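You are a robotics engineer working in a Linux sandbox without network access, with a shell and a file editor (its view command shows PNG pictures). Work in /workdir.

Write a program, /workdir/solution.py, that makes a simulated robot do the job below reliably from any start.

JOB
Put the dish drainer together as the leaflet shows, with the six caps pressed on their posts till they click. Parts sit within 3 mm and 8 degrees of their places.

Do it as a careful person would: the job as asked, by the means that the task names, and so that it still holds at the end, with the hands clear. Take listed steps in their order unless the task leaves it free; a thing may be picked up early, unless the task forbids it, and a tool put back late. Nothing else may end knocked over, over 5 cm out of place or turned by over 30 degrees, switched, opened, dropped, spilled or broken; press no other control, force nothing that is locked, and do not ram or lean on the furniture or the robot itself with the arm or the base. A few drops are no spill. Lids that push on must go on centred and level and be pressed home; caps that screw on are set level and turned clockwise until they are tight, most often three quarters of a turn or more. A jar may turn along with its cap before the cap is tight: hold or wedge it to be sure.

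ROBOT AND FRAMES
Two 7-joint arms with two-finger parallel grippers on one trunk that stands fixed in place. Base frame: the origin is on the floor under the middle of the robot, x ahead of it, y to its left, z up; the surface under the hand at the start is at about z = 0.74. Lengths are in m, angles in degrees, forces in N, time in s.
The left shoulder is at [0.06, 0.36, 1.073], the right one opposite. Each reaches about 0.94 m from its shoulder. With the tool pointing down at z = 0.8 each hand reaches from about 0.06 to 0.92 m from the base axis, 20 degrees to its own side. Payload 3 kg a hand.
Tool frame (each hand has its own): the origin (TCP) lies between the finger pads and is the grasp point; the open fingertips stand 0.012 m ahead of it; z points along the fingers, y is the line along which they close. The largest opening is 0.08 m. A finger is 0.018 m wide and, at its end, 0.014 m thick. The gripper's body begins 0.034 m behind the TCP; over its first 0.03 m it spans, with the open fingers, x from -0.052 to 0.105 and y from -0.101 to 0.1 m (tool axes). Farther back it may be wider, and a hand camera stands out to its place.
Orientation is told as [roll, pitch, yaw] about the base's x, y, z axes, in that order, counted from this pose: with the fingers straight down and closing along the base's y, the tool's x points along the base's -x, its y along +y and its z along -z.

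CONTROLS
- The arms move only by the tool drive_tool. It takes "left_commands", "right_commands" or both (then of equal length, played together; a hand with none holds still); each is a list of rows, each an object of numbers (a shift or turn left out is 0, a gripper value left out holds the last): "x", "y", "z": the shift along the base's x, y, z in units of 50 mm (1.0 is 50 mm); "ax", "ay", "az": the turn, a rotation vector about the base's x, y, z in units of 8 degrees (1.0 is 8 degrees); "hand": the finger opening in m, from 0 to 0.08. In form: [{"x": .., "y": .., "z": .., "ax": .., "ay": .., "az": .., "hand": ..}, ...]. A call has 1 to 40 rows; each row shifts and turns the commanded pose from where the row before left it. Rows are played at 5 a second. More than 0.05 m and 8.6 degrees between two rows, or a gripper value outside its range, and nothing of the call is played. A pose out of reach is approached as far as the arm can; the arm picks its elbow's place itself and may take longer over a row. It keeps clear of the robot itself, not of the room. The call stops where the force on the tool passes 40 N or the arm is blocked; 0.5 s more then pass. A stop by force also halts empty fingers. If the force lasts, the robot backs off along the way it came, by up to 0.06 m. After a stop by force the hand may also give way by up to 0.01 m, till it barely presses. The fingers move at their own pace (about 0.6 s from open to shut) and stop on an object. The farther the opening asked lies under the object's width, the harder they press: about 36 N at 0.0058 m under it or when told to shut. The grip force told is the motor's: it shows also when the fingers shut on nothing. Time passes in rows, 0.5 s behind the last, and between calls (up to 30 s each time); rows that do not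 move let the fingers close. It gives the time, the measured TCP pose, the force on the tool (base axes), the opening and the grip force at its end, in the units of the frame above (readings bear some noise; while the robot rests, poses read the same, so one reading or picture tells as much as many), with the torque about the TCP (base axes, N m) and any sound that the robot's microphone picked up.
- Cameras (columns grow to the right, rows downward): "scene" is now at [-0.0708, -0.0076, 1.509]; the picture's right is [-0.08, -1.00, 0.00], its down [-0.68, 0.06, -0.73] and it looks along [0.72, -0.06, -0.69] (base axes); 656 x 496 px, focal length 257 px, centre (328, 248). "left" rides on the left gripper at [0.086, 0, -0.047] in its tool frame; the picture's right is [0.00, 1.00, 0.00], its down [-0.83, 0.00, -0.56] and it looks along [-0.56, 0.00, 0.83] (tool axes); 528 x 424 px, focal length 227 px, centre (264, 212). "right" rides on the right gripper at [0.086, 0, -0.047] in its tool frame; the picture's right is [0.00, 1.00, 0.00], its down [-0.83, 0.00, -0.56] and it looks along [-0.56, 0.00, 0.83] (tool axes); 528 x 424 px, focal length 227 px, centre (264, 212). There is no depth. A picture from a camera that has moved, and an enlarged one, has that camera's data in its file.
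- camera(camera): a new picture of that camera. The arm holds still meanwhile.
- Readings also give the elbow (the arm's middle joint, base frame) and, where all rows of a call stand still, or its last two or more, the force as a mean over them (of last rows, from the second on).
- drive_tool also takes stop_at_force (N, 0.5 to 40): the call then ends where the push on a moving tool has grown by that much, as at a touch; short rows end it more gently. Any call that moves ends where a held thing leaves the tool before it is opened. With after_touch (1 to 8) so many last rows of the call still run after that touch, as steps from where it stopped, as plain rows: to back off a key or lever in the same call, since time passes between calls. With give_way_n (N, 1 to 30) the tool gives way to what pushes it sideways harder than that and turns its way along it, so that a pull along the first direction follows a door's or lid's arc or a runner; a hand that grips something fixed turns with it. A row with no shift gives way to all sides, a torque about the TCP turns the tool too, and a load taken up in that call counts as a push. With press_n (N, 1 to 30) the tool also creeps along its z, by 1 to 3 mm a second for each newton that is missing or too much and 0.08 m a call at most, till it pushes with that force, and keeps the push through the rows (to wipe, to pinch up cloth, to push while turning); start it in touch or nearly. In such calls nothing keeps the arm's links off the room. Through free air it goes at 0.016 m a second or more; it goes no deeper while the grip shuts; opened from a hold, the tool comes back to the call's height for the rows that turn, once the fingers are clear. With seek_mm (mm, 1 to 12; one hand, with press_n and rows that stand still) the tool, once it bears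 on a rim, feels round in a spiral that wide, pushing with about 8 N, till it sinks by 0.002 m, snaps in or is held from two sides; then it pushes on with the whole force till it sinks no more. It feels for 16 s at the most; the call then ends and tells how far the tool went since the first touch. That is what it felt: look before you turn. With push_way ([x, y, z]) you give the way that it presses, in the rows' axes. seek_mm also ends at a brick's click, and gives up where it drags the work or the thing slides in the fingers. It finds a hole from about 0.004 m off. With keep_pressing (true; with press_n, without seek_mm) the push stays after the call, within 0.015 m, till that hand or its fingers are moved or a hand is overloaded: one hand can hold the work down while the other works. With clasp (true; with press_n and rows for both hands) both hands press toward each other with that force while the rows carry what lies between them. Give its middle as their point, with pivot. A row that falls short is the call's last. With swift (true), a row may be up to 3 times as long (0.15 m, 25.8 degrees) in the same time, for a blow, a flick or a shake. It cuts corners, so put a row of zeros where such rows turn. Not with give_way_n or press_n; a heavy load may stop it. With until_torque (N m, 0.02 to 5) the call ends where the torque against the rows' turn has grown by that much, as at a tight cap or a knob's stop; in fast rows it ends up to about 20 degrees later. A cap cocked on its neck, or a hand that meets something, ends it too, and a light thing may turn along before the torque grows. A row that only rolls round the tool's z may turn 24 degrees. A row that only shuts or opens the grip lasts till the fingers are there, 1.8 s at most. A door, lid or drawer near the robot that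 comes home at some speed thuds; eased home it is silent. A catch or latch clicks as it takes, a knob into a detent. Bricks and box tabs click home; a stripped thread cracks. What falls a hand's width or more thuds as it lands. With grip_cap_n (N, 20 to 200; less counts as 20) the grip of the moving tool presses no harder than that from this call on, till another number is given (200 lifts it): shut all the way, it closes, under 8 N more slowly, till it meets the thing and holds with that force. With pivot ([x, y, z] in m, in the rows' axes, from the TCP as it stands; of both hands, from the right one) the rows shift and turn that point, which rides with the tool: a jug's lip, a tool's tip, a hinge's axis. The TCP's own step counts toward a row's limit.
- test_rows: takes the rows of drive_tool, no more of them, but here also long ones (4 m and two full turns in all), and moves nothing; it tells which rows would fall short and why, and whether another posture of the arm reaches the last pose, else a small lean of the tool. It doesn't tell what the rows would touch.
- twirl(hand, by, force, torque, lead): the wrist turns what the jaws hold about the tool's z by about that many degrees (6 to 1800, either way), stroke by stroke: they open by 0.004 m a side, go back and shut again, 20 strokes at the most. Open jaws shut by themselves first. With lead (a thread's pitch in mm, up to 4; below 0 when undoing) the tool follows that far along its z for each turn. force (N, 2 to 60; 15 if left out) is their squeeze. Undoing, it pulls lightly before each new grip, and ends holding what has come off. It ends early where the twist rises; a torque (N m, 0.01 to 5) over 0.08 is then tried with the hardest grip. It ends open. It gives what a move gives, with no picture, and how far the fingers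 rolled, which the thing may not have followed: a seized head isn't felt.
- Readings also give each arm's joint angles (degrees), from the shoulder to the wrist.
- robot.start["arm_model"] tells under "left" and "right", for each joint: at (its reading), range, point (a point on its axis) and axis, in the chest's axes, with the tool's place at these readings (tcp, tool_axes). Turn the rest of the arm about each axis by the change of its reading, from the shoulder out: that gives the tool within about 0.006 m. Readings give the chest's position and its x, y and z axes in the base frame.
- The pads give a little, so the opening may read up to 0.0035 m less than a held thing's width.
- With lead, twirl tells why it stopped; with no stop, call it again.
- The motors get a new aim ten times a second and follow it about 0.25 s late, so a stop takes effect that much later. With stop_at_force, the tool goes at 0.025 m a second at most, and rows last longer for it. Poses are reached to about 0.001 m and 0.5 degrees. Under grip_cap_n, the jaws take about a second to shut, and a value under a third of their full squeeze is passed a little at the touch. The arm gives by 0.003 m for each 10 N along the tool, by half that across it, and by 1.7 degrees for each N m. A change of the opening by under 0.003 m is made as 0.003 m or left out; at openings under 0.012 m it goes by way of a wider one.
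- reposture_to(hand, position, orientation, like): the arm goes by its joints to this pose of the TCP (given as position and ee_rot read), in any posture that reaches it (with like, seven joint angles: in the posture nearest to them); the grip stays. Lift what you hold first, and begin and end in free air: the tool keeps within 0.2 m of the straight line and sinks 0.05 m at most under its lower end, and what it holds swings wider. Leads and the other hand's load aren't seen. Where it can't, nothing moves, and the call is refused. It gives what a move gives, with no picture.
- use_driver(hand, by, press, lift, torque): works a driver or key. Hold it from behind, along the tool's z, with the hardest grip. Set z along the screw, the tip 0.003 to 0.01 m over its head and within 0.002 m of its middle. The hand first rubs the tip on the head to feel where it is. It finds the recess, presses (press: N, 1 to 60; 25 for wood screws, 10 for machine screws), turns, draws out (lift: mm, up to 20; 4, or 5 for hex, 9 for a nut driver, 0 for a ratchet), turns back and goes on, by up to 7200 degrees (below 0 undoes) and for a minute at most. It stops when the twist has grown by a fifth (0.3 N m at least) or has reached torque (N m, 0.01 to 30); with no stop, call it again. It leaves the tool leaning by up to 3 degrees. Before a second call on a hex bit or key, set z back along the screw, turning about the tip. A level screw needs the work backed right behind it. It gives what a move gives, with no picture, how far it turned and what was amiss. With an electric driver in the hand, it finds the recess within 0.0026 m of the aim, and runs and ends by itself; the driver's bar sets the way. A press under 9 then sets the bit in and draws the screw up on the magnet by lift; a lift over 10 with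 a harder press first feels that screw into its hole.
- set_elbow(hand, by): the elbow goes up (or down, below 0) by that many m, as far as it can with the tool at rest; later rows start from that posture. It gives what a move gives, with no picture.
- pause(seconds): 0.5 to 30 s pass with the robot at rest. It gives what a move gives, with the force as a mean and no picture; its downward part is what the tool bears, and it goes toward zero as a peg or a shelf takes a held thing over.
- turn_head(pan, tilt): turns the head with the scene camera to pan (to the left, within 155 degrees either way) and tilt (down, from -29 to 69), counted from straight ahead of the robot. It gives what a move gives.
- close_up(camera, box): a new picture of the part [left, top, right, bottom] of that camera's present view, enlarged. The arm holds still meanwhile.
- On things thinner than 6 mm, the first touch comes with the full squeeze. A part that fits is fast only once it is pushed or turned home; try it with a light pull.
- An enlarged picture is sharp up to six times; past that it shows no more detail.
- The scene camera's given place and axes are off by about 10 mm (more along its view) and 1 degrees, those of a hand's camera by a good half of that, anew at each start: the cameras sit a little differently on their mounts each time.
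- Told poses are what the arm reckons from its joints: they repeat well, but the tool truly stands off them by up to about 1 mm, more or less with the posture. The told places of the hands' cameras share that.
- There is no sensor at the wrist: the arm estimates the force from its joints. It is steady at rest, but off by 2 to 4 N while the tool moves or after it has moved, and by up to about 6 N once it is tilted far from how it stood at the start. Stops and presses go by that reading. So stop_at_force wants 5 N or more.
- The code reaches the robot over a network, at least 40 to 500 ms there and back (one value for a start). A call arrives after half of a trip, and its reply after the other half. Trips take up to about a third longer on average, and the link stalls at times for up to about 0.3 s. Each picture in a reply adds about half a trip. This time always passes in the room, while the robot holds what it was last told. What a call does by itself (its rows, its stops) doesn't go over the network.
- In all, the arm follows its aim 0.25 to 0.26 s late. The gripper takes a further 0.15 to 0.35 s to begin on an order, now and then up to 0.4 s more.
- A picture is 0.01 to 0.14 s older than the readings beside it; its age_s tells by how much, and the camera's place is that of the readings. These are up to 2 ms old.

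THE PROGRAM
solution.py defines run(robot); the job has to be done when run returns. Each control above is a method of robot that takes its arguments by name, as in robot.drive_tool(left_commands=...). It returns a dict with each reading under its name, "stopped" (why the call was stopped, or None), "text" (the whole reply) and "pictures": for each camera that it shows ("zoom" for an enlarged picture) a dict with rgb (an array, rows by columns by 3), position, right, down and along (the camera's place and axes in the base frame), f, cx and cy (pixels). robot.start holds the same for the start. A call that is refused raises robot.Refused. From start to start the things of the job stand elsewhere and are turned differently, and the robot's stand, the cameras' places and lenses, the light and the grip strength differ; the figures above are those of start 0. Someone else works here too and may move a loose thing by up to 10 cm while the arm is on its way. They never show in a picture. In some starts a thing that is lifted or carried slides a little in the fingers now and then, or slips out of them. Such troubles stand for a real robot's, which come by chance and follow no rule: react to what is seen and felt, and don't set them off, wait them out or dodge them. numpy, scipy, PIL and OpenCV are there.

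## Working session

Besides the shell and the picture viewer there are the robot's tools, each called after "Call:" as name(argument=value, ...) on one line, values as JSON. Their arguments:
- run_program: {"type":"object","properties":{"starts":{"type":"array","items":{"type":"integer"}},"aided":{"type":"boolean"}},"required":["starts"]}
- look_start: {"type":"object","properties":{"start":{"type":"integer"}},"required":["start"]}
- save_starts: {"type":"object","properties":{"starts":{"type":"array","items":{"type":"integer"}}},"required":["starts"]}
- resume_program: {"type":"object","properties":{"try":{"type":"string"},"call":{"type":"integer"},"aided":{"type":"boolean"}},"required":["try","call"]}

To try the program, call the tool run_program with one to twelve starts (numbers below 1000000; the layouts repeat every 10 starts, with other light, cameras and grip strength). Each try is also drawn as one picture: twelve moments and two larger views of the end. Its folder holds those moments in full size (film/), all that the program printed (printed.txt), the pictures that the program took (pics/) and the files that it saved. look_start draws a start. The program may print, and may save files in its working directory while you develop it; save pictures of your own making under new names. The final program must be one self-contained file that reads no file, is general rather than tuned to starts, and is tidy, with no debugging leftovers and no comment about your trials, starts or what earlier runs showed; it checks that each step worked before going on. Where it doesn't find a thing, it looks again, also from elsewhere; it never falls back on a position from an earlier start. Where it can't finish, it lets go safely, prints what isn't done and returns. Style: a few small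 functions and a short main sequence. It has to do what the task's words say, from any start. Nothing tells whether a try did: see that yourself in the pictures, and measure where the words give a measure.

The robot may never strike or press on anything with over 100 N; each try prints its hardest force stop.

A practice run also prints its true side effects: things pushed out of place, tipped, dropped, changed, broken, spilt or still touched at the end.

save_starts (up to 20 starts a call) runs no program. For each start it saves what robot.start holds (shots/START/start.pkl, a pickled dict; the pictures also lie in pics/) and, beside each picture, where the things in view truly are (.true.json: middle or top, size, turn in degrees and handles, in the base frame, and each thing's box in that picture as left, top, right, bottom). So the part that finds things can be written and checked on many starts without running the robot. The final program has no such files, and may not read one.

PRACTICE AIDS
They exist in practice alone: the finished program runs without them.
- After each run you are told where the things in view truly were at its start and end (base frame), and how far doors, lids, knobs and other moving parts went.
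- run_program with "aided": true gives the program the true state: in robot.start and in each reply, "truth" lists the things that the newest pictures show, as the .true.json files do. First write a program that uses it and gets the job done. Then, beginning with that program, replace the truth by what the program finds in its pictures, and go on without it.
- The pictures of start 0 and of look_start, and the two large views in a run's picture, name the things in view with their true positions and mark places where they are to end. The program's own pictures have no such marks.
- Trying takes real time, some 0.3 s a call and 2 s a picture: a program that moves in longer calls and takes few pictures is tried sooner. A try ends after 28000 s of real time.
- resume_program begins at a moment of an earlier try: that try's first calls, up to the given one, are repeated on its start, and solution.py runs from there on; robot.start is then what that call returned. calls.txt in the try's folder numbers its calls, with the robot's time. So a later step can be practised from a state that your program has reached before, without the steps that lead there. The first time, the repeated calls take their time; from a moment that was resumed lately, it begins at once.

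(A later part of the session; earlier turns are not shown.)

```bash
cd /workdir; cat src/a_shapes.py src/b_vision.py
```

```text
"""Assembles the dish drainer: rails, caps, hoops, pegs, cutlery holder, divider.

Every part is found by fitting a model of its edges to pictures of the hand cameras. It is
measured again in the fingers just above its place, and once more after it has been let go.
Lengths are in m and angles in degrees; a pose is a 4 x 4 matrix.
"""
from dataclasses import dataclass
from functools import cache
from itertools import product

import cv2
import numpy as np
from numpy.linalg import inv, norm
from scipy.spatial import ConvexHull, cKDTree
from scipy.spatial.transform import Rotation

TABLE = 0.740
TEAL, YELLOW, BROWN, CREAM, PLAIN, WOOD = range(6)
UP = np.array([0.0, 0.0, 1.0])


# ---------------------------------------------------------------- poses

def frame(x=0.0, y=0.0, z=0.0, yaw=0.0, pitch=0.0, roll=0.0):
    pose = np.eye(4)
    pose[:3, :3] = Rotation.from_euler("xyz", [roll, pitch, yaw], degrees=True).as_matrix()
    pose[:3, 3] = x, y, z
    return pose


def hand(x=0.0, y=0.0, z=0.0, yaw=0.0, pitch=0.0, roll=0.0):
    """A tool pose, its angles counted from fingers straight down."""
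    return frame(x, y, z, yaw, pitch, roll) @ np.diag([-1.0, 1.0, -1.0, 1.0])


def twist(step):
    """The pose of a shift and a rotation vector in radians."""
    pose = frame(*step[:3])
    pose[:3, :3] = Rotation.from_rotvec(step[3:]).as_matrix()
    return pose


def apply(pose, points):
    return np.asarray(points) @ pose[:3, :3].T + pose[:3, 3]


def raised(pose, height):
    pose = pose.copy()
    pose[2, 3] += height
    return pose


def heading(pose):
    return np.degrees(np.arctan2(-pose[0, 1], pose[1, 1]))


def angle(a, b):
    return np.degrees(np.arccos(np.clip(a @ b, -1, 1)))


def unit(vectors):
    return vectors / (norm(vectors, axis=-1, keepdims=True) + 1e-12)


def dot(a, b):
    return (a * b).sum(-1)


def along(corners, spacing):
    """Evenly spread points on a line of straight pieces, and the direction at each."""
    corners = np.asarray(corners, float)
    steps = np.diff(corners, axis=0)
    ends = np.cumsum(norm(steps, axis=1))
    count = max(2, round(ends[-1] / spacing))
    at = (np.arange(count) + 0.5) * ends[-1] / count
    piece = np.searchsorted(ends, at)
    way = unit(steps[piece])
    return corners[piece + 1] - way * (ends[piece] - at)[:, None], way


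# ---------------------------------------------------------------- edge models
# A shape is a function that lists the edges seen from an eye point. A row holds a point, the
# edge's direction, the way into the part, whether it is an outline, whether the inner side is
# the brighter one, and the part's colour.

def edge_rows(points, way, inward, outline, bright, colour):
    rows = np.zeros((len(points), 12))
    rows[:, 0:3], rows[:, 3:6], rows[:, 6:9] = points, way, inward
    rows[:, 9], rows[:, 10], rows[:, 11] = outline, bright, colour
    return rows


def placed(rows, pose):
    rows = rows.copy()
    rows[:, :9] = (rows[:, :9].reshape(-1, 3) @ pose[:3, :3].T).reshape(-1, 9)
    rows[:, :3] += pose[:3, 3]
    return rows


def creases(points, way, normals, inwards, colour):
    """Edges between two faces; a shallow one shows only as an outline."""
    sharp = dot(*normals) < 0.8

    def shape(eye):
        first, second = (dot(normal, unit(eye - points)) > 0.02 for normal in normals)
        outline = first != second
        inward = np.where(first[:, None], *inwards)
        return edge_rows(points, way, inward, outline, 0, colour)[outline | (first & sharp)]
    return shape


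def block(corners, colour, spacing=0.005):
    """A convex solid with flat faces."""
    corners = np.asarray(corners, float)
    hull, found = ConvexHull(corners), []
    for face, beside in enumerate(hull.neighbors):
        for other in beside[beside > face]:
            first, second = hull.equations[[face, other], :3]
            ends = corners[np.intersect1d(hull.simplices[face], hull.simplices[other])]
            if first @ second < 0.9999 and norm(ends[1] - ends[0]) > 0.0035:
                into = [unit(np.cross(a, np.cross(a, b))) for a, b in ((first, second), (second, first))]
                found += [(*row, first, second, *into) for row in zip(*along(ends, spacing))]
    found = np.array(found).transpose(1, 0, 2)
    return creases(found[0], found[1], found[2:4], found[4:6], colour)


def wire(corners, radius, colour, spacing=0.004):
    """The two outlines of a round rod."""
    points, way = along(corners, spacing)

    def shape(eye):
        sight = eye - points
        across = sight - way * dot(sight, way)[:, None]
        shown = norm(across, axis=1) > np.maximum(2 * radius, 0.15 * norm(sight, axis=1))
        near = np.minimum(radius / (norm(across, axis=1, keepdims=True) + 1e-9), 1)
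        side = np.cross(way, unit(across)) * np.sqrt(1 - near ** 2)
        outs = (near * unit(across) + sign * side for sign in (1, -1))
        return np.vstack([edge_rows(points + radius * out, way, -out, 1, 0, colour)[shown] for out in outs])
    return shape


def circle(count):
    turn = np.arange(count) * 2 * np.pi / count
    return np.c_[np.cos(turn), np.sin(turn), np.zeros(count)]


def lathe(profile, colour, x=0.0, y=0.0):
    """A turned solid, from (radius, height) pairs that run up its outside."""
    out, shapes = circle(20), []
    rings = [out * r + (x, y, z) for r, z in profile]
    way = np.cross(UP, out)
    for below, ring, above in zip(rings, rings[1:], rings[2:]):
        into = [unit(above - ring), unit(below - ring)]
        shapes.append(creases(ring, way, [np.cross(way, into[0]), np.cross(into[1], way)], into, colour))
    for (r, low), (same, high) in zip(profile, profile[1:]):
        if r == same:
            shapes.append(wire([(x, y, low), (x, y, high)], r, colour, min(0.004, (high - low) / 5)))
    return joined(*shapes)


def marks(points, way, inward, colour):
    """Edges of a top face that is brighter than what lies beyond them."""
    rows = edge_rows(points, way, inward, 0, 1, colour)
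    return lambda eye: rows[unit(eye - points)[:, 2] > 0.2]


def hole(y, z, radius, colour):
    out = circle(12)
    return marks(out * radius + (0, y, z), np.cross(UP, out), out, colour)


def rectangle(half_x, half_y, z, x=0.0, y=0.0, corner=0.0):
    """A closed, anticlockwise line round a rectangle with rounded corners."""
    turns = np.radians(np.add.outer([0, 90, 180, 270], [0, 30, 60, 90] if corner else [45]))
    signs = np.array([(1, 1), (-1, 1), (-1, -1), (1, -1)])[:, None]
    flat = signs * (half_x - corner, half_y - corner) + corner * np.dstack([np.cos(turns), np.sin(turns)])
    flat = flat.reshape(-1, 2) + (x, y)
    return np.c_[np.vstack([flat, flat[:1]]), np.full(len(flat) + 1, z)]


def brim(line, side, colour):
    """One edge of a wall's top; the top lies inside (1) or outside (-1) the line."""
    points, way = along(line, 0.005)
    return marks(points, way, side * np.cross(UP, way), colour)


def joined(*shapes):
    return lambda eye: np.vstack([shape(eye) for shape in shapes])


def moved(shape, pose):
    back = inv(pose)
    return lambda eye: placed(shape(apply(back, eye)), pose)


def above(shape, height):
    """A shape without its hidden lower end."""
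    def cut(eye):
        rows = shape(eye)
        return rows[rows[:, 2] > height]
    return cut


def unhidden(shape, spheres):
    """A shape without the edges that lie behind these spheres."""
    def cut(eye):
        rows, centres = shape(eye), spheres[:, :3] - eye
        sight = rows[:, :3] - eye
        depth = unit(sight) @ centres.T
        behind = (depth ** 2 > dot(centres, centres) - spheres[:, 3] ** 2) & (depth > 0)
        return rows[~(behind & (depth < norm(sight, axis=1)[:, None])).any(1)]
    return cut


def balls(corners, radius):
    """Spheres along a line: the coarse body of a part, for clearances."""
    points = np.vstack([corners[0], along(corners, max(radius, 0.004))[0], corners[-1]])
    return np.c_[points, np.full(len(points), radius)]


def lip(line, radius, colour):
    """The outline of a tray's rolled rim, except where the wall below it shows."""
    rod = wire(line, radius, colour, 0.008)

    def shape(eye):
        rows = rod(eye)
        out = np.cross(rows[:, 3:6], UP)
        return rows[(dot(rows[:, 6:9], out) < 0) & (dot(unit(eye - rows[:, :3]), out) < 0.3)]
    return shape


# ---------------------------------------------------------------- the parts
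# A part's origin is the middle of its foot, with the axes that it has in the finished drainer:
# x runs from the cup rail back to the plate rails, y along the rails, away from the socket.

RAIL_X = (0.078, 0.0, -0.072)
RAIL_Y, SHOULDER, RAIL_TOP, PAN_FLOOR = 0.039, 0.032, 0.046, 0.007
POSTS = [(x, y) for x in RAIL_X for y in (RAIL_Y + 0.103, RAIL_Y - 0.103)]
HOOP_Y = 0.031 * np.arange(2.5, -3, -1)
PEG_Y = (-0.0687, 0.0, 0.0687)
SOCKET = (0.028, -0.1197)
PAN_RIM = rectangle(0.1016, 0.158, 0.0199, 0.0013, -0.0013, corner=0.012)


@dataclass(eq=False)
class Kind:
    name: str
    colour: int
    shape: object           # its edges
    body: np.ndarray        # spheres that fill it
    height: float
    period: int             # it looks the same after this turn about z; 0 if it is round
    freedom: tuple          # how far it may stand off a guess: mm along, degrees about x, y, z
    foot: float = TABLE + 0.004     # how high its foot is while it waits to be used
    hidden: float = -1.0    # so much of it is hidden in its stand or its hole
    lead: float = 0.0       # how deep it goes in, from the first touch
    drop: float = 0.0       # how far above its place it may be let go
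    grips: tuple = ()
    outline: object = None  # the edges to search for, where they are others


@dataclass(eq=False)
class Grip:
    pose: np.ndarray        # of the tool, in the part's frame
    width: float
    opening: float
    cost: float = 0.0
    slide: float = 0.0      # the open jaws stand this far off the part and push it along as they shut

    @property
    def start(self):
        return self.pose @ frame(y=self.slide)

    @property
    def shutting(self):
        """The openings that the jaws pass through."""
        return np.arange(self.opening, 0, -0.016)

    @property
    def loose(self):
        """The opening that lets the part go."""
        return self.width + 0.009


def tip_depth(pitch):
    """How far the fingertips reach below the grasp point."""
    return 0.012 * np.cos(np.radians(pitch)) + 0.009 * abs(np.sin(np.radians(pitch)))


def rail_kind(name, colour, holes, radius):
    bores = [(y, radius) for y in holes] + [(y, 0.0048) for y in (-0.103, 0.103)]
    shape = joined(block(list(product((-0.011, 0.011), (-0.115, 0.115), (0, 0.014))), colour, 0.007),
                   *(hole(y, 0.014, r, colour) for y, r in bores))
    body = np.vstack([balls([(x, -0.108, 0.007), (x, 0.108, 0.007)], 0.007) for x in (-0.004, 0.004)])
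    grips = [Grip(hand(0, y, 0.0025 + tip_depth(pitch), -90, pitch), 0.022, opening, abs(y - 0.025) * 50 + cost)
             for y in (0.025, 0.012, 0.038) for pitch in (0, 10, -10, 20) for opening, cost in ((0.036, 0), (0.028, 2))]
    return Kind(name, colour, shape, body, 0.014, 180, (5, 5, 2, 0, 0, 3), lead=0.024, grips=grips)


def cap_kind():
    shape = lathe([(0, 0), (0.009, 0), (0.009, 0.013), (0.007, 0.016), (0, 0.016)], TEAL)
    jaws = [(0.032, 0, 0), (0.025, 2, 0)] + [(0.026 + 2 * abs(s), 5, s) for s in np.arange(-0.024, 0.025, 0.004)]
    grips = [Grip(hand(0, 0, 0.003 + tip_depth(pitch), 0, pitch), 0.018, *jaw) for jaw in jaws for pitch in range(-24, 37, 6)]
    return Kind("cap", TEAL, shape, np.array([(0, 0, 0.008, 0.009)]), 0.016, 0, (5, 5, 3, 0, 0, 0),
                lead=0.010, grips=grips)


def hoop_kind():
    bend = np.radians(np.linspace(0, 90, 10))
    half = [(0.039, 0, 0.018)] + [(0.0175 + 0.0215 * np.cos(a), 0, 0.067 + 0.0215 * np.sin(a)) for a in bend]
    line = half + [(-x, y, z) for x, y, z in half[::-1]]
    collar = [(0, 0.012), (0.006, 0.012), (0.006, 0.015), (0.0045, 0.0165)]
    shape = joined(wire(line, 0.0035, TEAL), *(lathe(collar, TEAL, x) for x in (-0.039, 0.039)))
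    body = np.vstack([balls(line, 0.0035)] + [balls([(x, 0, 0.003), (x, 0, 0.014)], 0.003) for x in (-0.039, 0.039)])
    grips = [Grip(frame(z=0.0885, roll=roll) @ hand(pitch=pitch), 0.007, 0.024)
             for roll in range(-28, 29, 7) for pitch in range(-21, 22, 7)]
    return Kind("hoop", TEAL, shape, body, 0.092, 180, (5, 5, 1, 2, 0.3, 3), TABLE + 0.005, 0.0115, 0.012, grips=grips)


def peg_kind():
    shape = lathe([(0, 0.012), (0.0075, 0.012), (0.0075, 0.11), (0.0045, 0.113), (0, 0.113)], YELLOW)
    grips = [Grip(hand(0, 0, 0.098, 0, pitch), 0.015, 0.03) for pitch in range(-30, 31, 6)]
    return Kind("peg", YELLOW, shape, balls([(0, 0, 0.0075), (0, 0, 0.1055)], 0.0075), 0.113, 0, (5, 5, 0.5, 0.7, 0.7, 0),
                TABLE + 0.005, 0.0115, 0.012, grips=grips)


def holder_kind():
    shape = joined(block(np.vstack([rectangle(0.044, 0.027, z, corner=0.004)[1:] for z in (0, 0.085)]), TEAL),
                   brim(rectangle(0.0415, 0.0245, 0.085, corner=0.002), -1, TEAL))
    body = np.vstack([balls(rectangle(0.041, 0.024, z), 0.003) for z in np.linspace(0.003, 0.082, 8)])
    grips = [Grip(hand(0, 0, z, 0, pitch), 0.054, 0.072, (z - 0.078) * 100)
             for z in (0.078, 0.083) for pitch in range(-35, 36, 7)]
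    grips += [Grip(hand(0.0427, 0, 0.079, yaw, pitch), 0.003, 0.016, 2)
              for yaw in (-90, 90) for pitch in range(-28, 29, 7)]
    return Kind("holder", TEAL, shape, body, 0.085, 180, (5, 5, 1, 0, 0, 5), lead=0.020, drop=0.012, grips=grips)


def divider_kind():
    face = [(0.023, 0), (0.023, 0.085), (0.014, 0.101)]
    shape = block([(x, side * y, z) for x in (-0.002, 0.002) for side in (-1, 1) for y, z in face], CREAM, 0.003)
    body = np.vstack([balls([(0, y, 0.002), (0, y, 0.099 if abs(y) < 0.02 else 0.085)], 0.002)
                      for y in (-0.021, -0.011, 0, 0.011, 0.021)])
    grips = [Grip(hand(0, 0, 0.082, 0, pitch), 0.046, 0.062) for pitch in range(-35, 36, 7)]
    return Kind("divider", CREAM, shape, body, 0.101, 180, (5, 5, 1, 1, 2, 3), hidden=0.022, lead=0.082, drop=0.03,
                grips=grips)


def pin(x, y, foot):
    return lathe([(0.0045, foot), (0.0045, 0.0545), (0.003, 0.056), (0, 0.056)], CREAM, x, y)


def post(x, y):
    return joined(lathe([(0, 0.007), (0.009, 0.007), (0.009, 0.032), (0.0045, 0.032)], CREAM, x, y), pin(x, y, 0.033))


def pan_kind():
    socket = joined(brim(rectangle(0.0448, 0.0277, 0.0272, *SOCKET), -1, CREAM),
                    brim(rectangle(0.048, 0.0309, 0.0272, *SOCKET, corner=0.003), 1, CREAM))
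    body = np.vstack([balls(PAN_RIM, 0.002), balls(rectangle(0.046, 0.029, 0.025, *SOCKET), 0.002)]
                     + [balls([(x, y, 0.012), (x, y, 0.024)], 0.009) for x, y in POSTS]
                     + [balls([(x, y, 0.034), (x, y, 0.0515)], 0.0045) for x, y in POSTS])
    return Kind("pan", CREAM, joined(socket, *(post(x, y) for x, y in POSTS)), body, 0.02, 360, (5, 5, 1, 0, 0, 3),
                TABLE + 0.001, outline=lip(PAN_RIM, 0.002, PLAIN))


PLATE_RAIL = rail_kind("plate rail", YELLOW, HOOP_Y, 0.0034)
CUP_RAIL = rail_kind("cup rail", BROWN, PEG_Y, 0.0047)
RAILS = PLATE_RAIL, CUP_RAIL
CAP, HOOP, PEG, HOLDER, DIVIDER, PAN = cap_kind(), hoop_kind(), peg_kind(), holder_kind(), divider_kind(), pan_kind()
MAT = Kind("mat", PLAIN, block(list(product((-0.168, 0.168), (-0.138, 0.138), (0, 0.0122))), PLAIN, 0.009),
           balls(rectangle(0.1665, 0.1365, 0.0105), 0.0017), 0.012, 180, (5, 5, 0.5, 0, 0, 3), TABLE + 0.001)


# ---------------------------------------------------------------- seeing

def ramp(value, low, high):
    return np.clip((value - low) / (high - low), 0, 1)


def colour_maps(rgb):
    """How well each pixel matches each of the six colours."""
    red, green, blue = np.log(rgb + 4).transpose(2, 0, 1)
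    warm, gold = red - green, green - blue
    wood = ramp(warm + gold, 0.45, 0.7)
    yellow = ramp(gold - warm, 0.17, 0.33) * ramp(warm, 0.0, 0.1) * ramp(gold, 0.35, 0.5) * ramp(green, 3.2, 3.8)
    glaring = ramp(gold - warm, 0.0, 0.12) * ramp(warm + gold, 0.15, 0.4) * ramp(green, 3.8, 4.6)
    return np.stack([
        ramp(warm, -0.15, -0.4),
        np.maximum(yellow, 0.45 * glaring),
        ramp(gold - warm, 0.09, 0.0) * ramp(warm, 0.16, 0.3) * ramp(green, 2.7, 3.3),
        ramp(warm, 0.3, 0.2) * ramp(warm, -0.2, -0.1) * ramp(gold, 0.55, 0.4) * ramp(green + 2 * gold, 4.5, 4.9),
        1 - wood, wood])


class View:
    """A picture of a hand camera, with the pose of the tool when it was taken."""

    def __init__(self, picture, arm):
        told = frame(*picture["position"])
        axes = np.column_stack([picture[axis] for axis in ("right", "down", "along")])
        told[:3, :3] = Rotation.from_matrix(axes).as_matrix()
        self.arm, self.tool = arm, told @ inv(MOUNT)
        self.focal, self.centre = picture["f"], np.array([picture["cx"], picture["cy"]])
        self.rgb = cv2.GaussianBlur(picture["rgb"].astype(np.float32), (0, 0), 0.7)
        self.colours = colour_maps(self.rgb)
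        self.size = np.array(self.rgb.shape[1::-1])
        self.clear = np.ones(self.rgb.shape[:2], np.uint8)
        for box in finger_boxes(arm.width + 0.002):
            corners = self.pixels(apply(self.tool, np.maximum(list(product(*box.T)), (0.004, -1, -1))))
            cv2.fillConvexPoly(self.clear, cv2.convexHull(corners.astype(np.int32)), 0)

    @property
    def camera(self):
        return self.tool @ self.arm.mount

    def pixels(self, points):
        local = apply(inv(self.camera), points)
        return self.centre + self.focal * local[..., :2] / np.maximum(local[..., 2:], 0.005)

    def cells(self, pixels):
        """Row and column of these pixels, and whether each is in the picture and off the fingers."""
        column, row = np.moveaxis(np.clip(pixels, 0, self.size - 1).astype(int), -1, 0)
        return row, column, ((pixels > 2) & (pixels < self.size - 2)).all(-1) & (self.clear[row, column] > 0)

    def colour_at(self, points, colour):
        row, column, seen = self.cells(self.pixels(points))
        return self.colours[colour, row, column] * seen, seen

    def edges_of(self, shape, pose):
        return moved(shape, pose)(self.camera[:3, 3])

    def trace(self, rows, reach):
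        """Looks across each model edge for the real one, about `reach` far.

        Gives the model points in view, for each the plane through the camera and the edge found
        (its normal, in camera axes), and how sure each find is.
        """
        rows = rows[self.cells(self.pixels(rows[:, :3]))[2]]
        points = rows[:, :3]
        if not len(rows):
            return points, points, np.zeros(0)
        start = self.pixels(points)
        way = unit(self.pixels(points + 1e-4 * rows[:, 3:6]) - start)
        across = way[:, ::-1] * (-1, 1)
        across *= np.where(dot(across, self.pixels(points + 1e-4 * rows[:, 6:9]) - start) < 0, -1, 1)[:, None]
        spread = np.clip(reach * self.focal / apply(inv(self.camera), points)[:, 2], 1.2, 30)
        steps = np.arange(-round(2.4 * spread.max()) - 4, round(2.4 * spread.max()) + 5) / 2
        line = start[:, None] + steps[:, None] * across[:, None]
        strip = sum(cv2.remap(self.rgb, (line + side * way[:, None] - 0.5).astype(np.float32), None,
                              cv2.INTER_LINEAR, borderMode=cv2.BORDER_REPLICATE) for side in (-1, 0, 1)) / 3
        row, column, seen = self.cells(line)
        match = self.colours[rows[:, 11:].astype(int), row, column]
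        change = (strip[:, 2:] - strip[:, :-2])[:, 2:-2]
        slope, inside, outside = norm(change, axis=2), match[:, 6:], match[:, :-6]
        sure = ramp(inside, -0.05, 0.45) * ramp(slope, 2, 7) * seen[:, 3:-3]
        sure *= np.where((rows[:, 10:11] > 0) & (change.sum(2) < 0), 0, 1)
        sure[:, 1:-1] *= (slope[:, 1:-1] >= slope[:, 2:]) & (slope[:, 1:-1] > slope[:, :-2])
        sure[:, [0, -1]] = 0
        merit = sure * np.sqrt(slope) * (1 + inside) * (1 - 0.75 * rows[:, 9:10] * outside)
        merit *= np.exp(-0.5 * (steps[3:-3] / spread[:, None]) ** 2)
        each, best = np.arange(len(rows)), merit.argmax(1).clip(1, merit.shape[1] - 2)
        before, peak, after = (slope[each, best + k] for k in (-1, 0, 1))
        offset = steps[3:-3][best] + np.clip(0.25 * (before - after) / np.minimum(before - 2 * peak + after, -1e-6), -1, 1)
        found = (start + offset[:, None] * across - self.centre) / self.focal
        return points, unit(np.c_[across, -dot(across, found)]), sure[each, best]


def misses(view, points, planes):
    """How far model points lie off their edges, and the size of a pixel at each."""
    local = apply(inv(view.camera), points)
    return dot(local, planes), local[:, 2] / view.focal


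def weights(miss, pixel, sure, reach):
    return sure / (1 + (miss / np.maximum(0.35 * reach, 0.5 * pixel)) ** 2) ** 2 / (0.0002 ** 2 + pixel ** 2)


def leverage(view, points, planes, pivot):
    """How the misses grow with a twist of the points in the frame `pivot`."""
    normals = planes @ (inv(pivot) @ view.camera)[:3, :3].T
    return np.c_[normals, np.cross(apply(inv(pivot), points), normals)]


def prior(freedom):
    """Weights for six spreads: three shifts in mm, three turns in degrees."""
    return (np.maximum(freedom, 1e-4) * np.repeat([0.001, np.pi / 180], 3)) ** -2.0


def support(views, shape, pose):
    """The share of a shape's edges in view that the pictures bear out."""
    hits = []
    for view in views:
        points, planes, sure = view.trace(view.edges_of(shape, pose), 0.0008)
        miss, pixel = misses(view, points, planes)
        hits += list(sure * (abs(miss) < np.maximum(0.0005, 0.8 * pixel)))
    return sum(hits) / (len(hits) + 6)


def fit(views, shape, pose, freedom, pivot=None, reach=0.003):
    """Moves a pose, as far as its freedom in the frame `pivot` lets it, onto the edges seen."""
    pivot = frame(*pose[:3, 3]) if pivot is None else pivot
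    local, stiffness, total = inv(pivot) @ pose, prior(freedom), np.zeros(6)
    for now in np.geomspace(reach, 0.0006, 6):
        start = pose
        traces = [(view, *view.trace(view.edges_of(shape, pose), now)) for view in views]
        for _ in range(3):
            matrix, pull = np.diag(stiffness), stiffness * total
            for view, points, planes, sure in traces:
                points = apply(pose @ inv(start), points)
                miss, pixel = misses(view, points, planes)
                lever = leverage(view, points, planes, pivot)
                weighted = lever.T * weights(miss, pixel, sure, now)
                matrix, pull = matrix + weighted @ lever, pull + weighted @ miss
            total = total - np.linalg.solve(matrix, pull)
            pose = pivot @ twist(total) @ local
    return pose, support(views, shape, pose)


def scores(views, shape, pose, shifts, margin):
    """Two scores for each shift of a pose, from the pixels `margin` to both sides of its edges.

    The first tells whether the part's colour ends at its outline, the second whether the
    picture changes across all of its edges.
    """
    total, count = 0.0, 0.0
    for view in views:
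        rows = view.edges_of(shape, pose)
        rows = rows[np.linspace(0, len(rows) - 1, min(len(rows), 120)).astype(int)]
        sight = rows[:, :3] - view.camera[:3, 3]
        step = unit(np.cross(rows[:, 3:6], sight))
        step *= (np.sign(dot(step, rows[:, 6:9])) * np.maximum(margin, 1.2 * norm(sight, axis=1) / view.focal))[:, None]
        inner, outer = (view.cells(view.pixels(rows[:, :3] + side * step + shifts[:, None])) for side in (1, -1))
        inside, outside = (view.colours[rows[:, 11].astype(int), row, column] for row, column, _ in (inner, outer))
        change = norm(view.rgb[inner[:2]] - view.rgb[outer[:2]], axis=-1)
        counted = np.array([rows[:, 9], np.ones(len(rows))])[:, None]
        used = counted * (inner[2] & outer[2])
        total = total + (used * [inside - 0.8 * outside - 0.2, inside * ramp(change, 3, 30)]).sum(2)
        count = count + np.maximum(used.sum(2), 0.5 * counted.sum(2)) + 1
    return total / count


def grid(half, step):
    ticks = step * np.arange(-round(half / step), round(half / step) + 1)
    return np.array([(x, y, 0) for x in ticks for y in ticks])


def search(views, shape, poses, shifts, margin):
    """The best shift of each pose, as (score, pose), best first."""
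    found = []
    for pose in poses:
        score = (0.6, 0.4) @ scores(views, shape, pose, shifts, margin)
        found.append((score.max(), frame(*shifts[score.argmax()]) @ pose))
    return sorted(found, key=lambda entry: -entry[0])
```

```bash
cd /workdir; cat src/c_arm.py src/d_find.py src/e_plan.py
```

```text
# ---------------------------------------------------------------- the arms

MOUNT = frame(0.0857, 0, -0.0476, pitch=-34.26) @ frame(yaw=90)
PALM = np.array([((-0.022, -0.102, -0.060), (0.022, 0.102, -0.034)),
                 ((-0.032, -0.102, -0.100), (0.032, 0.102, -0.060)),
                 ((-0.052, -0.018, -0.085), (-0.020, 0.018, -0.038)),
                 ((0.020, -0.020, -0.110), (0.100, 0.020, -0.060)),
                 ((0.066, -0.021, -0.075), (0.105, 0.021, -0.034)),
                 ((-0.050, -0.050, -0.260), (0.050, 0.050, -0.100))])
FINGER = np.array([((-0.009, 0.000, -0.007), (0.009, 0.0155, 0.012)),
                   ((-0.011, 0.006, -0.017), (0.011, 0.022, -0.007)),
                   ((-0.012, 0.010, -0.036), (0.012, 0.029, -0.017))])
PALM_CORNERS = np.array([corner for box in PALM for corner in product(*box.T)])


class Trouble(Exception):
    """A step did not go as planned."""


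def finger_boxes(opening):
    boxes = FINGER + (0, opening / 2, 0)
    return np.vstack([boxes, np.sort(boxes * (1, -1, 1), axis=1)])


def step_between(start, end):
    """The shift and the rotation vector, in degrees, from one pose to another."""
    return end[:3, 3] - start[:3, 3], Rotation.from_matrix(end[:3, :3] @ start[:3, :3].T).as_rotvec(degrees=True)


def between(start, end, share):
    shift, turn = step_between(start, end)
    pose = frame(*start[:3, 3] + share * shift)
    pose[:3, :3] = Rotation.from_rotvec(share * turn, degrees=True).as_matrix() @ start[:3, :3]
    return pose


def distance(a, b):
    return norm(a[:3, 3] - b[:3, 3])


class Arm:
    """One arm: its readings, its commanded pose (`aim`), its camera and what it holds."""

    def __init__(self, robot, name, side):
        self.robot, self.name, self.side = robot, name, side
        self.shoulder = np.array([0.06, 0.36 * side, 1.073])
        self.home = hand(0.40, 0.42 * side, 1.02)
        self.mount, self.bias, self.wall = MOUNT, np.zeros(3), -1.0
        self.load = self.grip = self.hold = None
        self.note(robot.start)
        self.aim, self.opening = self.pose, 0.08

    def note(self, reply):
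        roll, pitch, yaw = reply[f"{self.name}_ee_rot"]
        self.pose = hand(*reply[f"{self.name}_position"] + self.bias, yaw, pitch, roll)
        self.width, self.text = reply[f"{self.name}_width"], reply["text"]

    def drive(self, *poses, pace=0.04, **options):
        """Moves through these poses, `pace` m a row. True if it got to the last."""
        rows, last = [], self.aim
        for pose in poses:
            shift, turn = step_between(last, pose)
            count = int(max(norm(shift) / pace, norm(turn) / 7.5)) + 1
            values = np.r_[shift / 0.05, turn / 8] / count
            rows += [dict(zip(("x", "y", "z", "ax", "ay", "az"), values.tolist()), hand=self.opening)] * count
            last = pose
        rows.append({"hand": self.opening})
        for first in range(0, len(rows), 40):
            reply = self.robot.drive_tool(**{f"{self.name}_commands": rows[first:first + 40]}, **options)
            self.note(reply)
            if reply["stopped"]:
                self.aim = self.pose
                return False
        arrived = distance(self.pose, last) < 0.015
        self.aim = last if arrived else self.pose
        return arrived

    def fingers(self, opening):
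        self.opening = opening
        self.drive(self.aim, self.aim)

    def holding(self):
        return max(0.0012, self.grip.width - 0.0035) < self.width < self.grip.width + 0.0012

    def look(self, points=None):
        """A picture, enlarged around the points if any are given. It also tells where the tool is."""
        if points is None:
            picture = self.robot.camera(camera=self.name)["pictures"][self.name]
        else:
            whole = self.robot.start["pictures"][self.name]
            size = np.array(whole["rgb"].shape[1::-1])
            local = apply(inv(self.pose @ self.mount), points[:, :3])
            pixels = np.clip(size / 2 + whole["f"] * local[:, :2] / np.maximum(local[:, 2:], 0.01), 0, size)
            half = size / 2 * np.clip(((np.ptp(pixels, axis=0) + 70) / size).max(), 0.3, 1)
            centre = np.clip((pixels.min(0) + pixels.max(0)) / 2, half, size - half)
            box = np.r_[centre - half, centre + half].round().astype(int).tolist()
            picture = self.robot.close_up(camera=self.name, box=box)["pictures"]["zoom"]
        view = View(picture, self)
        self.bias = self.bias + view.tool[:3, 3] - self.pose[:3, 3]
        self.pose = view.tool
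        self.aim = between(self.aim, self.pose, 0.4 if distance(self.aim, self.pose) < 0.002 else 1.0)
        return view

    def wrist(self, pose):
        """Where the wrist's middle is, with the arm stretched toward this tool pose."""
        flange = apply(pose, (0, 0, -0.207))
        back = self.shoulder - flange
        return flange + 0.088 * unit(back - pose[:3, 2] * (back @ pose[:3, 2]))

    def spare_reach(self, pose):
        return 0.7194 - norm(self.wrist(pose) - self.shoulder)

    def wound(self, pose):
        """The angle of the last joint at this tool pose; it can go from -209 to 119."""
        x, y, _ = self.wrist(pose) - self.shoulder
        return (self.side * (heading(pose) - np.degrees(np.arctan2(y, x))) + 225) % 360 - 225

    def reaches(self, pose, spare=0.006):
        rightmost = min(apply(pose, PALM_CORNERS)[:, 1].min(), self.wrist(pose)[1] - 0.08)
        return self.spare_reach(pose) > spare and -188 < self.wound(pose) < 98 and rightmost > self.wall

    def room(self, pose, opening, obstacles):
        """The least gap between the hand at this pose and the table or the spheres given."""
        local = apply(inv(pose), obstacles[:, :3])
        near = norm(local - (0, 0, -0.06), axis=1) < 0.17
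        boxes, points = np.vstack([PALM, finger_boxes(opening)]), local[near, None]
        outside = np.maximum(np.maximum(boxes[:, 0] - points, points - boxes[:, 1]), 0)
        return min((norm(outside, axis=2) - obstacles[near, 3:]).min(initial=0.03),
                   (norm(obstacles[:, :3] - self.wrist(pose), axis=1) - obstacles[:, 3]).min(initial=1) - 0.07,
                   apply(pose, PALM_CORNERS)[:, 2].min() - TABLE - 0.006)


# ---------------------------------------------------------------- finding parts

@dataclass(eq=False)
class Part:
    kind: Kind
    pose: np.ndarray
    place: np.ndarray = None    # its pose in the pan's frame, once it is put in
    held: bool = False

    @property
    def shape(self):
        return above(self.kind.shape, self.kind.hidden)

    @property
    def middle(self):
        return apply(self.pose, (0, 0, self.kind.height / 2))

    @property
    def body(self):
        return body_at(self.kind, self.pose)


def body_at(kind, pose):
    return np.c_[apply(pose, kind.body[:, :3]), kind.body[:, 3]]


def gap(body, other):
    """The least gap between two sets of spheres."""
    apart, nearest = cKDTree(other[:, :3]).query(body[:, :3], k=[1, 2, 3, 4][:len(other)])
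    return (apart - other[nearest, 3] - body[:, 3:]).min()


def outline_of(kind):
    return kind.outline or above(kind.shape, kind.hidden)


def margin_of(kind):
    return 0.007 if kind in (PAN, MAT) else 0.0025


def snap(views, shape, pose, freedom):
    """Like `fit`, for a pose that may be so far off that wrong edges lie nearer."""
    poses = [pose @ frame(yaw=yaw) for yaw in ((0, -0.7, 0.7) if freedom[5] else (0,))]
    other = search(views, shape, poses, grid(0.004, 0.001), 0.001)[0][1]
    near, far = (fit(views, shape, start, freedom, reach=0.002) for start in (pose, other))
    return far if far[1] > near[1] + 0.04 else near


def settle(views, kind, pose):
    """A rough pose made exact, and how well the pictures bear it out, from 0 to 1."""
    pose = fit(views, outline_of(kind), pose, kind.freedom, reach=1.2 * margin_of(kind))[0]
    return snap(views, above(kind.shape, kind.hidden), pose, kind.freedom)


def guesses(views, kind, spots, attitude):
    """Rough poses with their scores: the best in each small tile that has the right colour."""
    core = kind.body[kind.body[:, 2] > kind.hidden, :3] * (0.97, 0.97, 1)
    core = apply(attitude, core[np.linspace(0, len(core) - 1, min(len(core), 12)).astype(int)])
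    match, seen = np.sum([view.colour_at(spots[:, None] + core, kind.colour) for view in views], axis=(0, 3))
    spots = spots[match > 0.5 * np.maximum(seen, 0.5 * len(core))]
    tiles, found = np.round(spots / (8 * margin_of(kind))), []
    for tile in np.unique(tiles, axis=0):
        inside = spots[(tiles == tile).all(1)]
        found += search(views, outline_of(kind), [frame(*inside[0]) @ attitude], inside - inside[0], margin_of(kind))
    return found


def find(views, kind, centre, half, yaws, count=1, others=()):
    """Up to `count` parts of a kind within `half` of a point, apart from the others given."""
    spots = grid(half, 1.2 * margin_of(kind)) + (*centre[:2], 0)
    rough = [guess for yaw in yaws for guess in guesses(views, kind, spots, frame(z=kind.foot, yaw=yaw))]
    tried, fitted = [], []
    for score, pose in sorted(rough, key=lambda guess: -guess[0]):
        if score > 0.2 and len(tried) < 3 * count + 3 and all(distance(pose, other) > 5 * margin_of(kind) for other in tried):
            tried.append(pose)
            pose, edges = settle(views, kind, pose)
            colour = scores(views, outline_of(kind), pose, np.zeros((1, 3)), margin_of(kind))[0, 0]
            fitted.append((pose, np.sqrt(edges * max(colour, 0) / 0.8)))
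    found = []
    for pose, sure in sorted(fitted, key=lambda entry: -entry[1]):
        if sure > 0.35 and all(gap(body_at(kind, pose), other.body) > -0.002 for other in [*found, *others]):
            found.append(Part(kind, pose))
    return found[:count]


def near_guess(views, kind, pose, half=0.012):
    """Like `settle`, for a pose that may be some millimetres and degrees off."""
    poses = [pose @ frame(yaw=yaw) for yaw in ((0, -3, 3) if kind.period else (0,))]
    return settle(views, kind, search(views, outline_of(kind), poses, grid(half, 0.0015), margin_of(kind))[0][1])


def adjust(arm, parts, sightings):
    """Moves the camera's mount and the parts until all edges seen agree."""
    damping = np.concatenate([prior((5, 5, 5, 1, 1, 1))] + [prior(part.kind.freedom) for part in parts])
    for reach in np.geomspace(0.02, 0.0006, 8):
        matrix, pull = np.diag(damping), np.zeros(len(damping))
        for view, number, local, planes, sure in sightings:
            points = apply(parts[number].pose, local)
            miss, pixel = misses(view, points, planes)
            lever = np.zeros((len(points), len(parts) + 1, 6))
            lever[:, 0] = -leverage(view, points, planes, view.camera)
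            lever[:, number + 1] = leverage(view, points, planes, parts[number].pose)
            lever = lever.reshape(len(points), -1)
            weighted = lever.T * weights(miss, pixel, sure, reach)
            matrix, pull = matrix + weighted @ lever, pull + weighted @ miss
        steps = -np.linalg.solve(matrix, pull).reshape(-1, 6)
        arm.mount = arm.mount @ twist(steps[0])
        for part, step in zip(parts, steps[1:]):
            part.pose = part.pose @ twist(step)


def calibrate(arm, views, parts):
    """Finds how the camera sits on the hand from views of the same parts from several sides."""
    for half in (0.015, 0.003):
        sightings = []
        for view, (number, part) in product(views, enumerate(parts)):
            pose, sure = near_guess([view], part.kind, part.pose, half)
            if sure > 0.5:
                points, planes, each = view.trace(view.edges_of(part.shape, pose), 0.0008)
                sightings.append((view, number, apply(inv(pose), points), planes, each))
        adjust(arm, parts, sightings)
    if np.mean([support(views, part.shape, part.pose) for part in parts]) < 0.4:
        raise Trouble(f"the {arm.name} camera's pictures do not agree")


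# ---------------------------------------------------------------- planning moves

class Bench:
    """The two arms and everything that has been found on the table."""

    def __init__(self, robot):
        self.left, self.right = Arm(robot, "left", 1), Arm(robot, "right", -1)
        self.arms, self.parts = (self.left, self.right), []

    def all(self, *kinds):
        return [part for part in self.parts if part.kind in kinds]

    def loose(self, *kinds):
        return [part for part in self.all(*kinds) if part.place is None]

    def mounted(self):
        return [part for part in self.parts if part.place is not None]

    def others(self, part):
        return [other for other in self.parts if other is not part and other.kind is not MAT]

    def obstacles(self, without=None):
        return np.vstack([np.zeros((1, 4))] + [part.body for part in self.parts if part is not without])

    @property
    def pan(self):
        return self.all(PAN)[0]

    def set_pan(self, pose):
        shift = pose @ inv(self.pan.pose)
        for part in [self.pan, *self.mounted()]:
            part.pose = shift @ part.pose


@dataclass(eq=False)
class Way:
    """How a hand gets at a part."""
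    cost: float
    arm: Arm
    turn: np.ndarray        # a turn about its own z that leaves the part looking the same
    height: float           # the part is so far above the pose that was asked for
    grip: Grip = None


@cache
def turns(period):
    return [frame(yaw=yaw) for yaw in range(0, 360, period or 15)]


def effort(arm, tool):
    """How awkward a tool pose is for the arm: 0 at best, endless if it is out of reach."""
    if not (arm.reaches(tool) and arm.reaches(raised(tool, 0.07))):
        return np.inf
    return 100 * max(0.035 - arm.spare_reach(tool), 0) + angle(tool[:3, 2], -UP) / 12 + abs(arm.wound(tool) + 10) / 100


def crowding(arm, tool, openings, obstacles):
    """How tight it is to come straight down to a tool pose and move the jaws there: 0 at best, endless if blocked."""
    room = 0.008
    for height, opening in [*product([0], openings), *product((0.012, 0.025, 0.045, 0.07), openings[:1])]:
        room = min(room, arm.room(raised(tool, height), opening, obstacles))
        if room < 0.0015:
            return np.inf
    return 1000 * (0.008 - room)


def best_way(arm, kind, pose, grasp, openings, obstacles, drop=0.0, limit=np.inf):
    """The best way, if one costs less than `limit`, to have the tool at `grasp` on a part at `pose`."""
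    options = [(turn, height, raised(pose @ turn @ grasp, height))
               for turn, height in product(turns(kind.period), np.linspace(0, drop, 4 if drop else 1))]
    efforts, best = [effort(arm, tool) + 100 * height for _, height, tool in options], None
    for number in np.argsort(efforts):
        if efforts[number] >= limit:
            break
        turn, height, tool = options[number]
        cost = efforts[number] + crowding(arm, tool, openings, obstacles)
        if cost < limit:
            limit, best = cost, Way(cost, arm, turn, height)
    return best


def plan(bench, part, start, goal, drop=0.0, limit=np.inf):
    """The best way, if one costs less than `limit`, to take a part from one pose to another."""
    kind, obstacles, best = part.kind, bench.obstacles(part), None
    near, far = (obstacles[norm(obstacles[:, :2] - pose[:2, 3], axis=1) < 0.25] for pose in (start, goal))
    for grip, arm in product(sorted(kind.grips, key=lambda grip: grip.cost), bench.arms):
        if grip.cost >= limit or max(norm(pose[:3, 3] - arm.shoulder) for pose in (start, goal)) > 0.98:
            continue
        take = best_way(arm, kind, start, grip.start, grip.shutting, near, 0, limit - grip.cost)
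        put = take and best_way(arm, kind, goal, grip.pose, [grip.loose], far, drop, limit - grip.cost - take.cost)
        if put:
            limit = grip.cost + take.cost + put.cost
            best = Way(limit, arm, take.turn, 0.0, grip)
    return best


def at_height(pose, z):
    return raised(pose, z - pose[2, 3])


def swing(arm, start, goal):
    """Poses from one to another, turning the way that the last joint allows."""
    turn = arm.side * (arm.wound(goal) - arm.wound(start))
    turn += (heading(goal) - heading(start) - turn + 180) % 360 - 180
    unturned = goal.copy()
    unturned[:3, :3] = (frame(yaw=-turn) @ goal)[:3, :3]
    poses = []
    for share in np.linspace(0, 1, int(max(distance(start, goal) / 0.02, abs(turn) / 7)) + 2):
        pose = between(start, unturned, share)
        pose[:3, :3] = (frame(yaw=share * turn) @ pose)[:3, :3]
        poses.append(pose)
    return poses


def free(arm, tool, obstacles):
    load = arm.load is None or gap(body_at(arm.load.kind, tool @ arm.hold), obstacles) > 0.012
    return load and arm.room(tool, max(arm.opening, arm.width), obstacles) > 0.012


def travel(bench, arm, goal):
    """Straight up, across at the lowest height that is clear, and straight down to the goal."""
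    other = bench.arms[arm is bench.left]
    if distance(other.aim, other.home) > 0.02 and goal is not arm.home:
        travel(bench, other, other.home)
    obstacles, direct = bench.obstacles(arm.load), swing(arm, arm.aim, goal)
    for height in min(arm.aim[2, 3], goal[2, 3]) + np.arange(0, 0.25, 0.015):
        path = [raised(pose, max(height - pose[2, 3], 0)) for pose in direct]
        if all(free(arm, pose, obstacles) for pose in path):
            break
    if not arm.drive(*path[:-1:2], path[-1], goal):
        raise Trouble(f"the {arm.name} arm was stopped on its way")


def viewpoints(bench, arm, point, reach, angles):
    """Tool poses that the arm can take to look at a point from `reach` away, at these (yaw, pitch)."""
    poses = []
    for yaw, pitch in angles:
        camera = hand(yaw=yaw, pitch=pitch) @ MOUNT
        tool = hand(*point - camera[:3, 3] - reach * camera[:3, 2], yaw, pitch)
        farther = (frame(*-back * camera[:3, 2]) @ tool for back in np.arange(0, 0.1, 0.01))
        poses += [tool for tool in farther if tool[2, 3] > TABLE + 0.15 and arm.reaches(tool, 0.015)
                  and arm.room(tool, 0.08, bench.obstacles()) > 0.02][:1]
    return poses


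def tour(bench, arm, point, reach, angles):
    """Pictures of a point from several sides."""
    views, arm.opening = [], 0.08
    for tool in viewpoints(bench, arm, np.asarray(point), reach, angles):
        travel(bench, arm, tool)
        views.append(arm.look())
    return views
```

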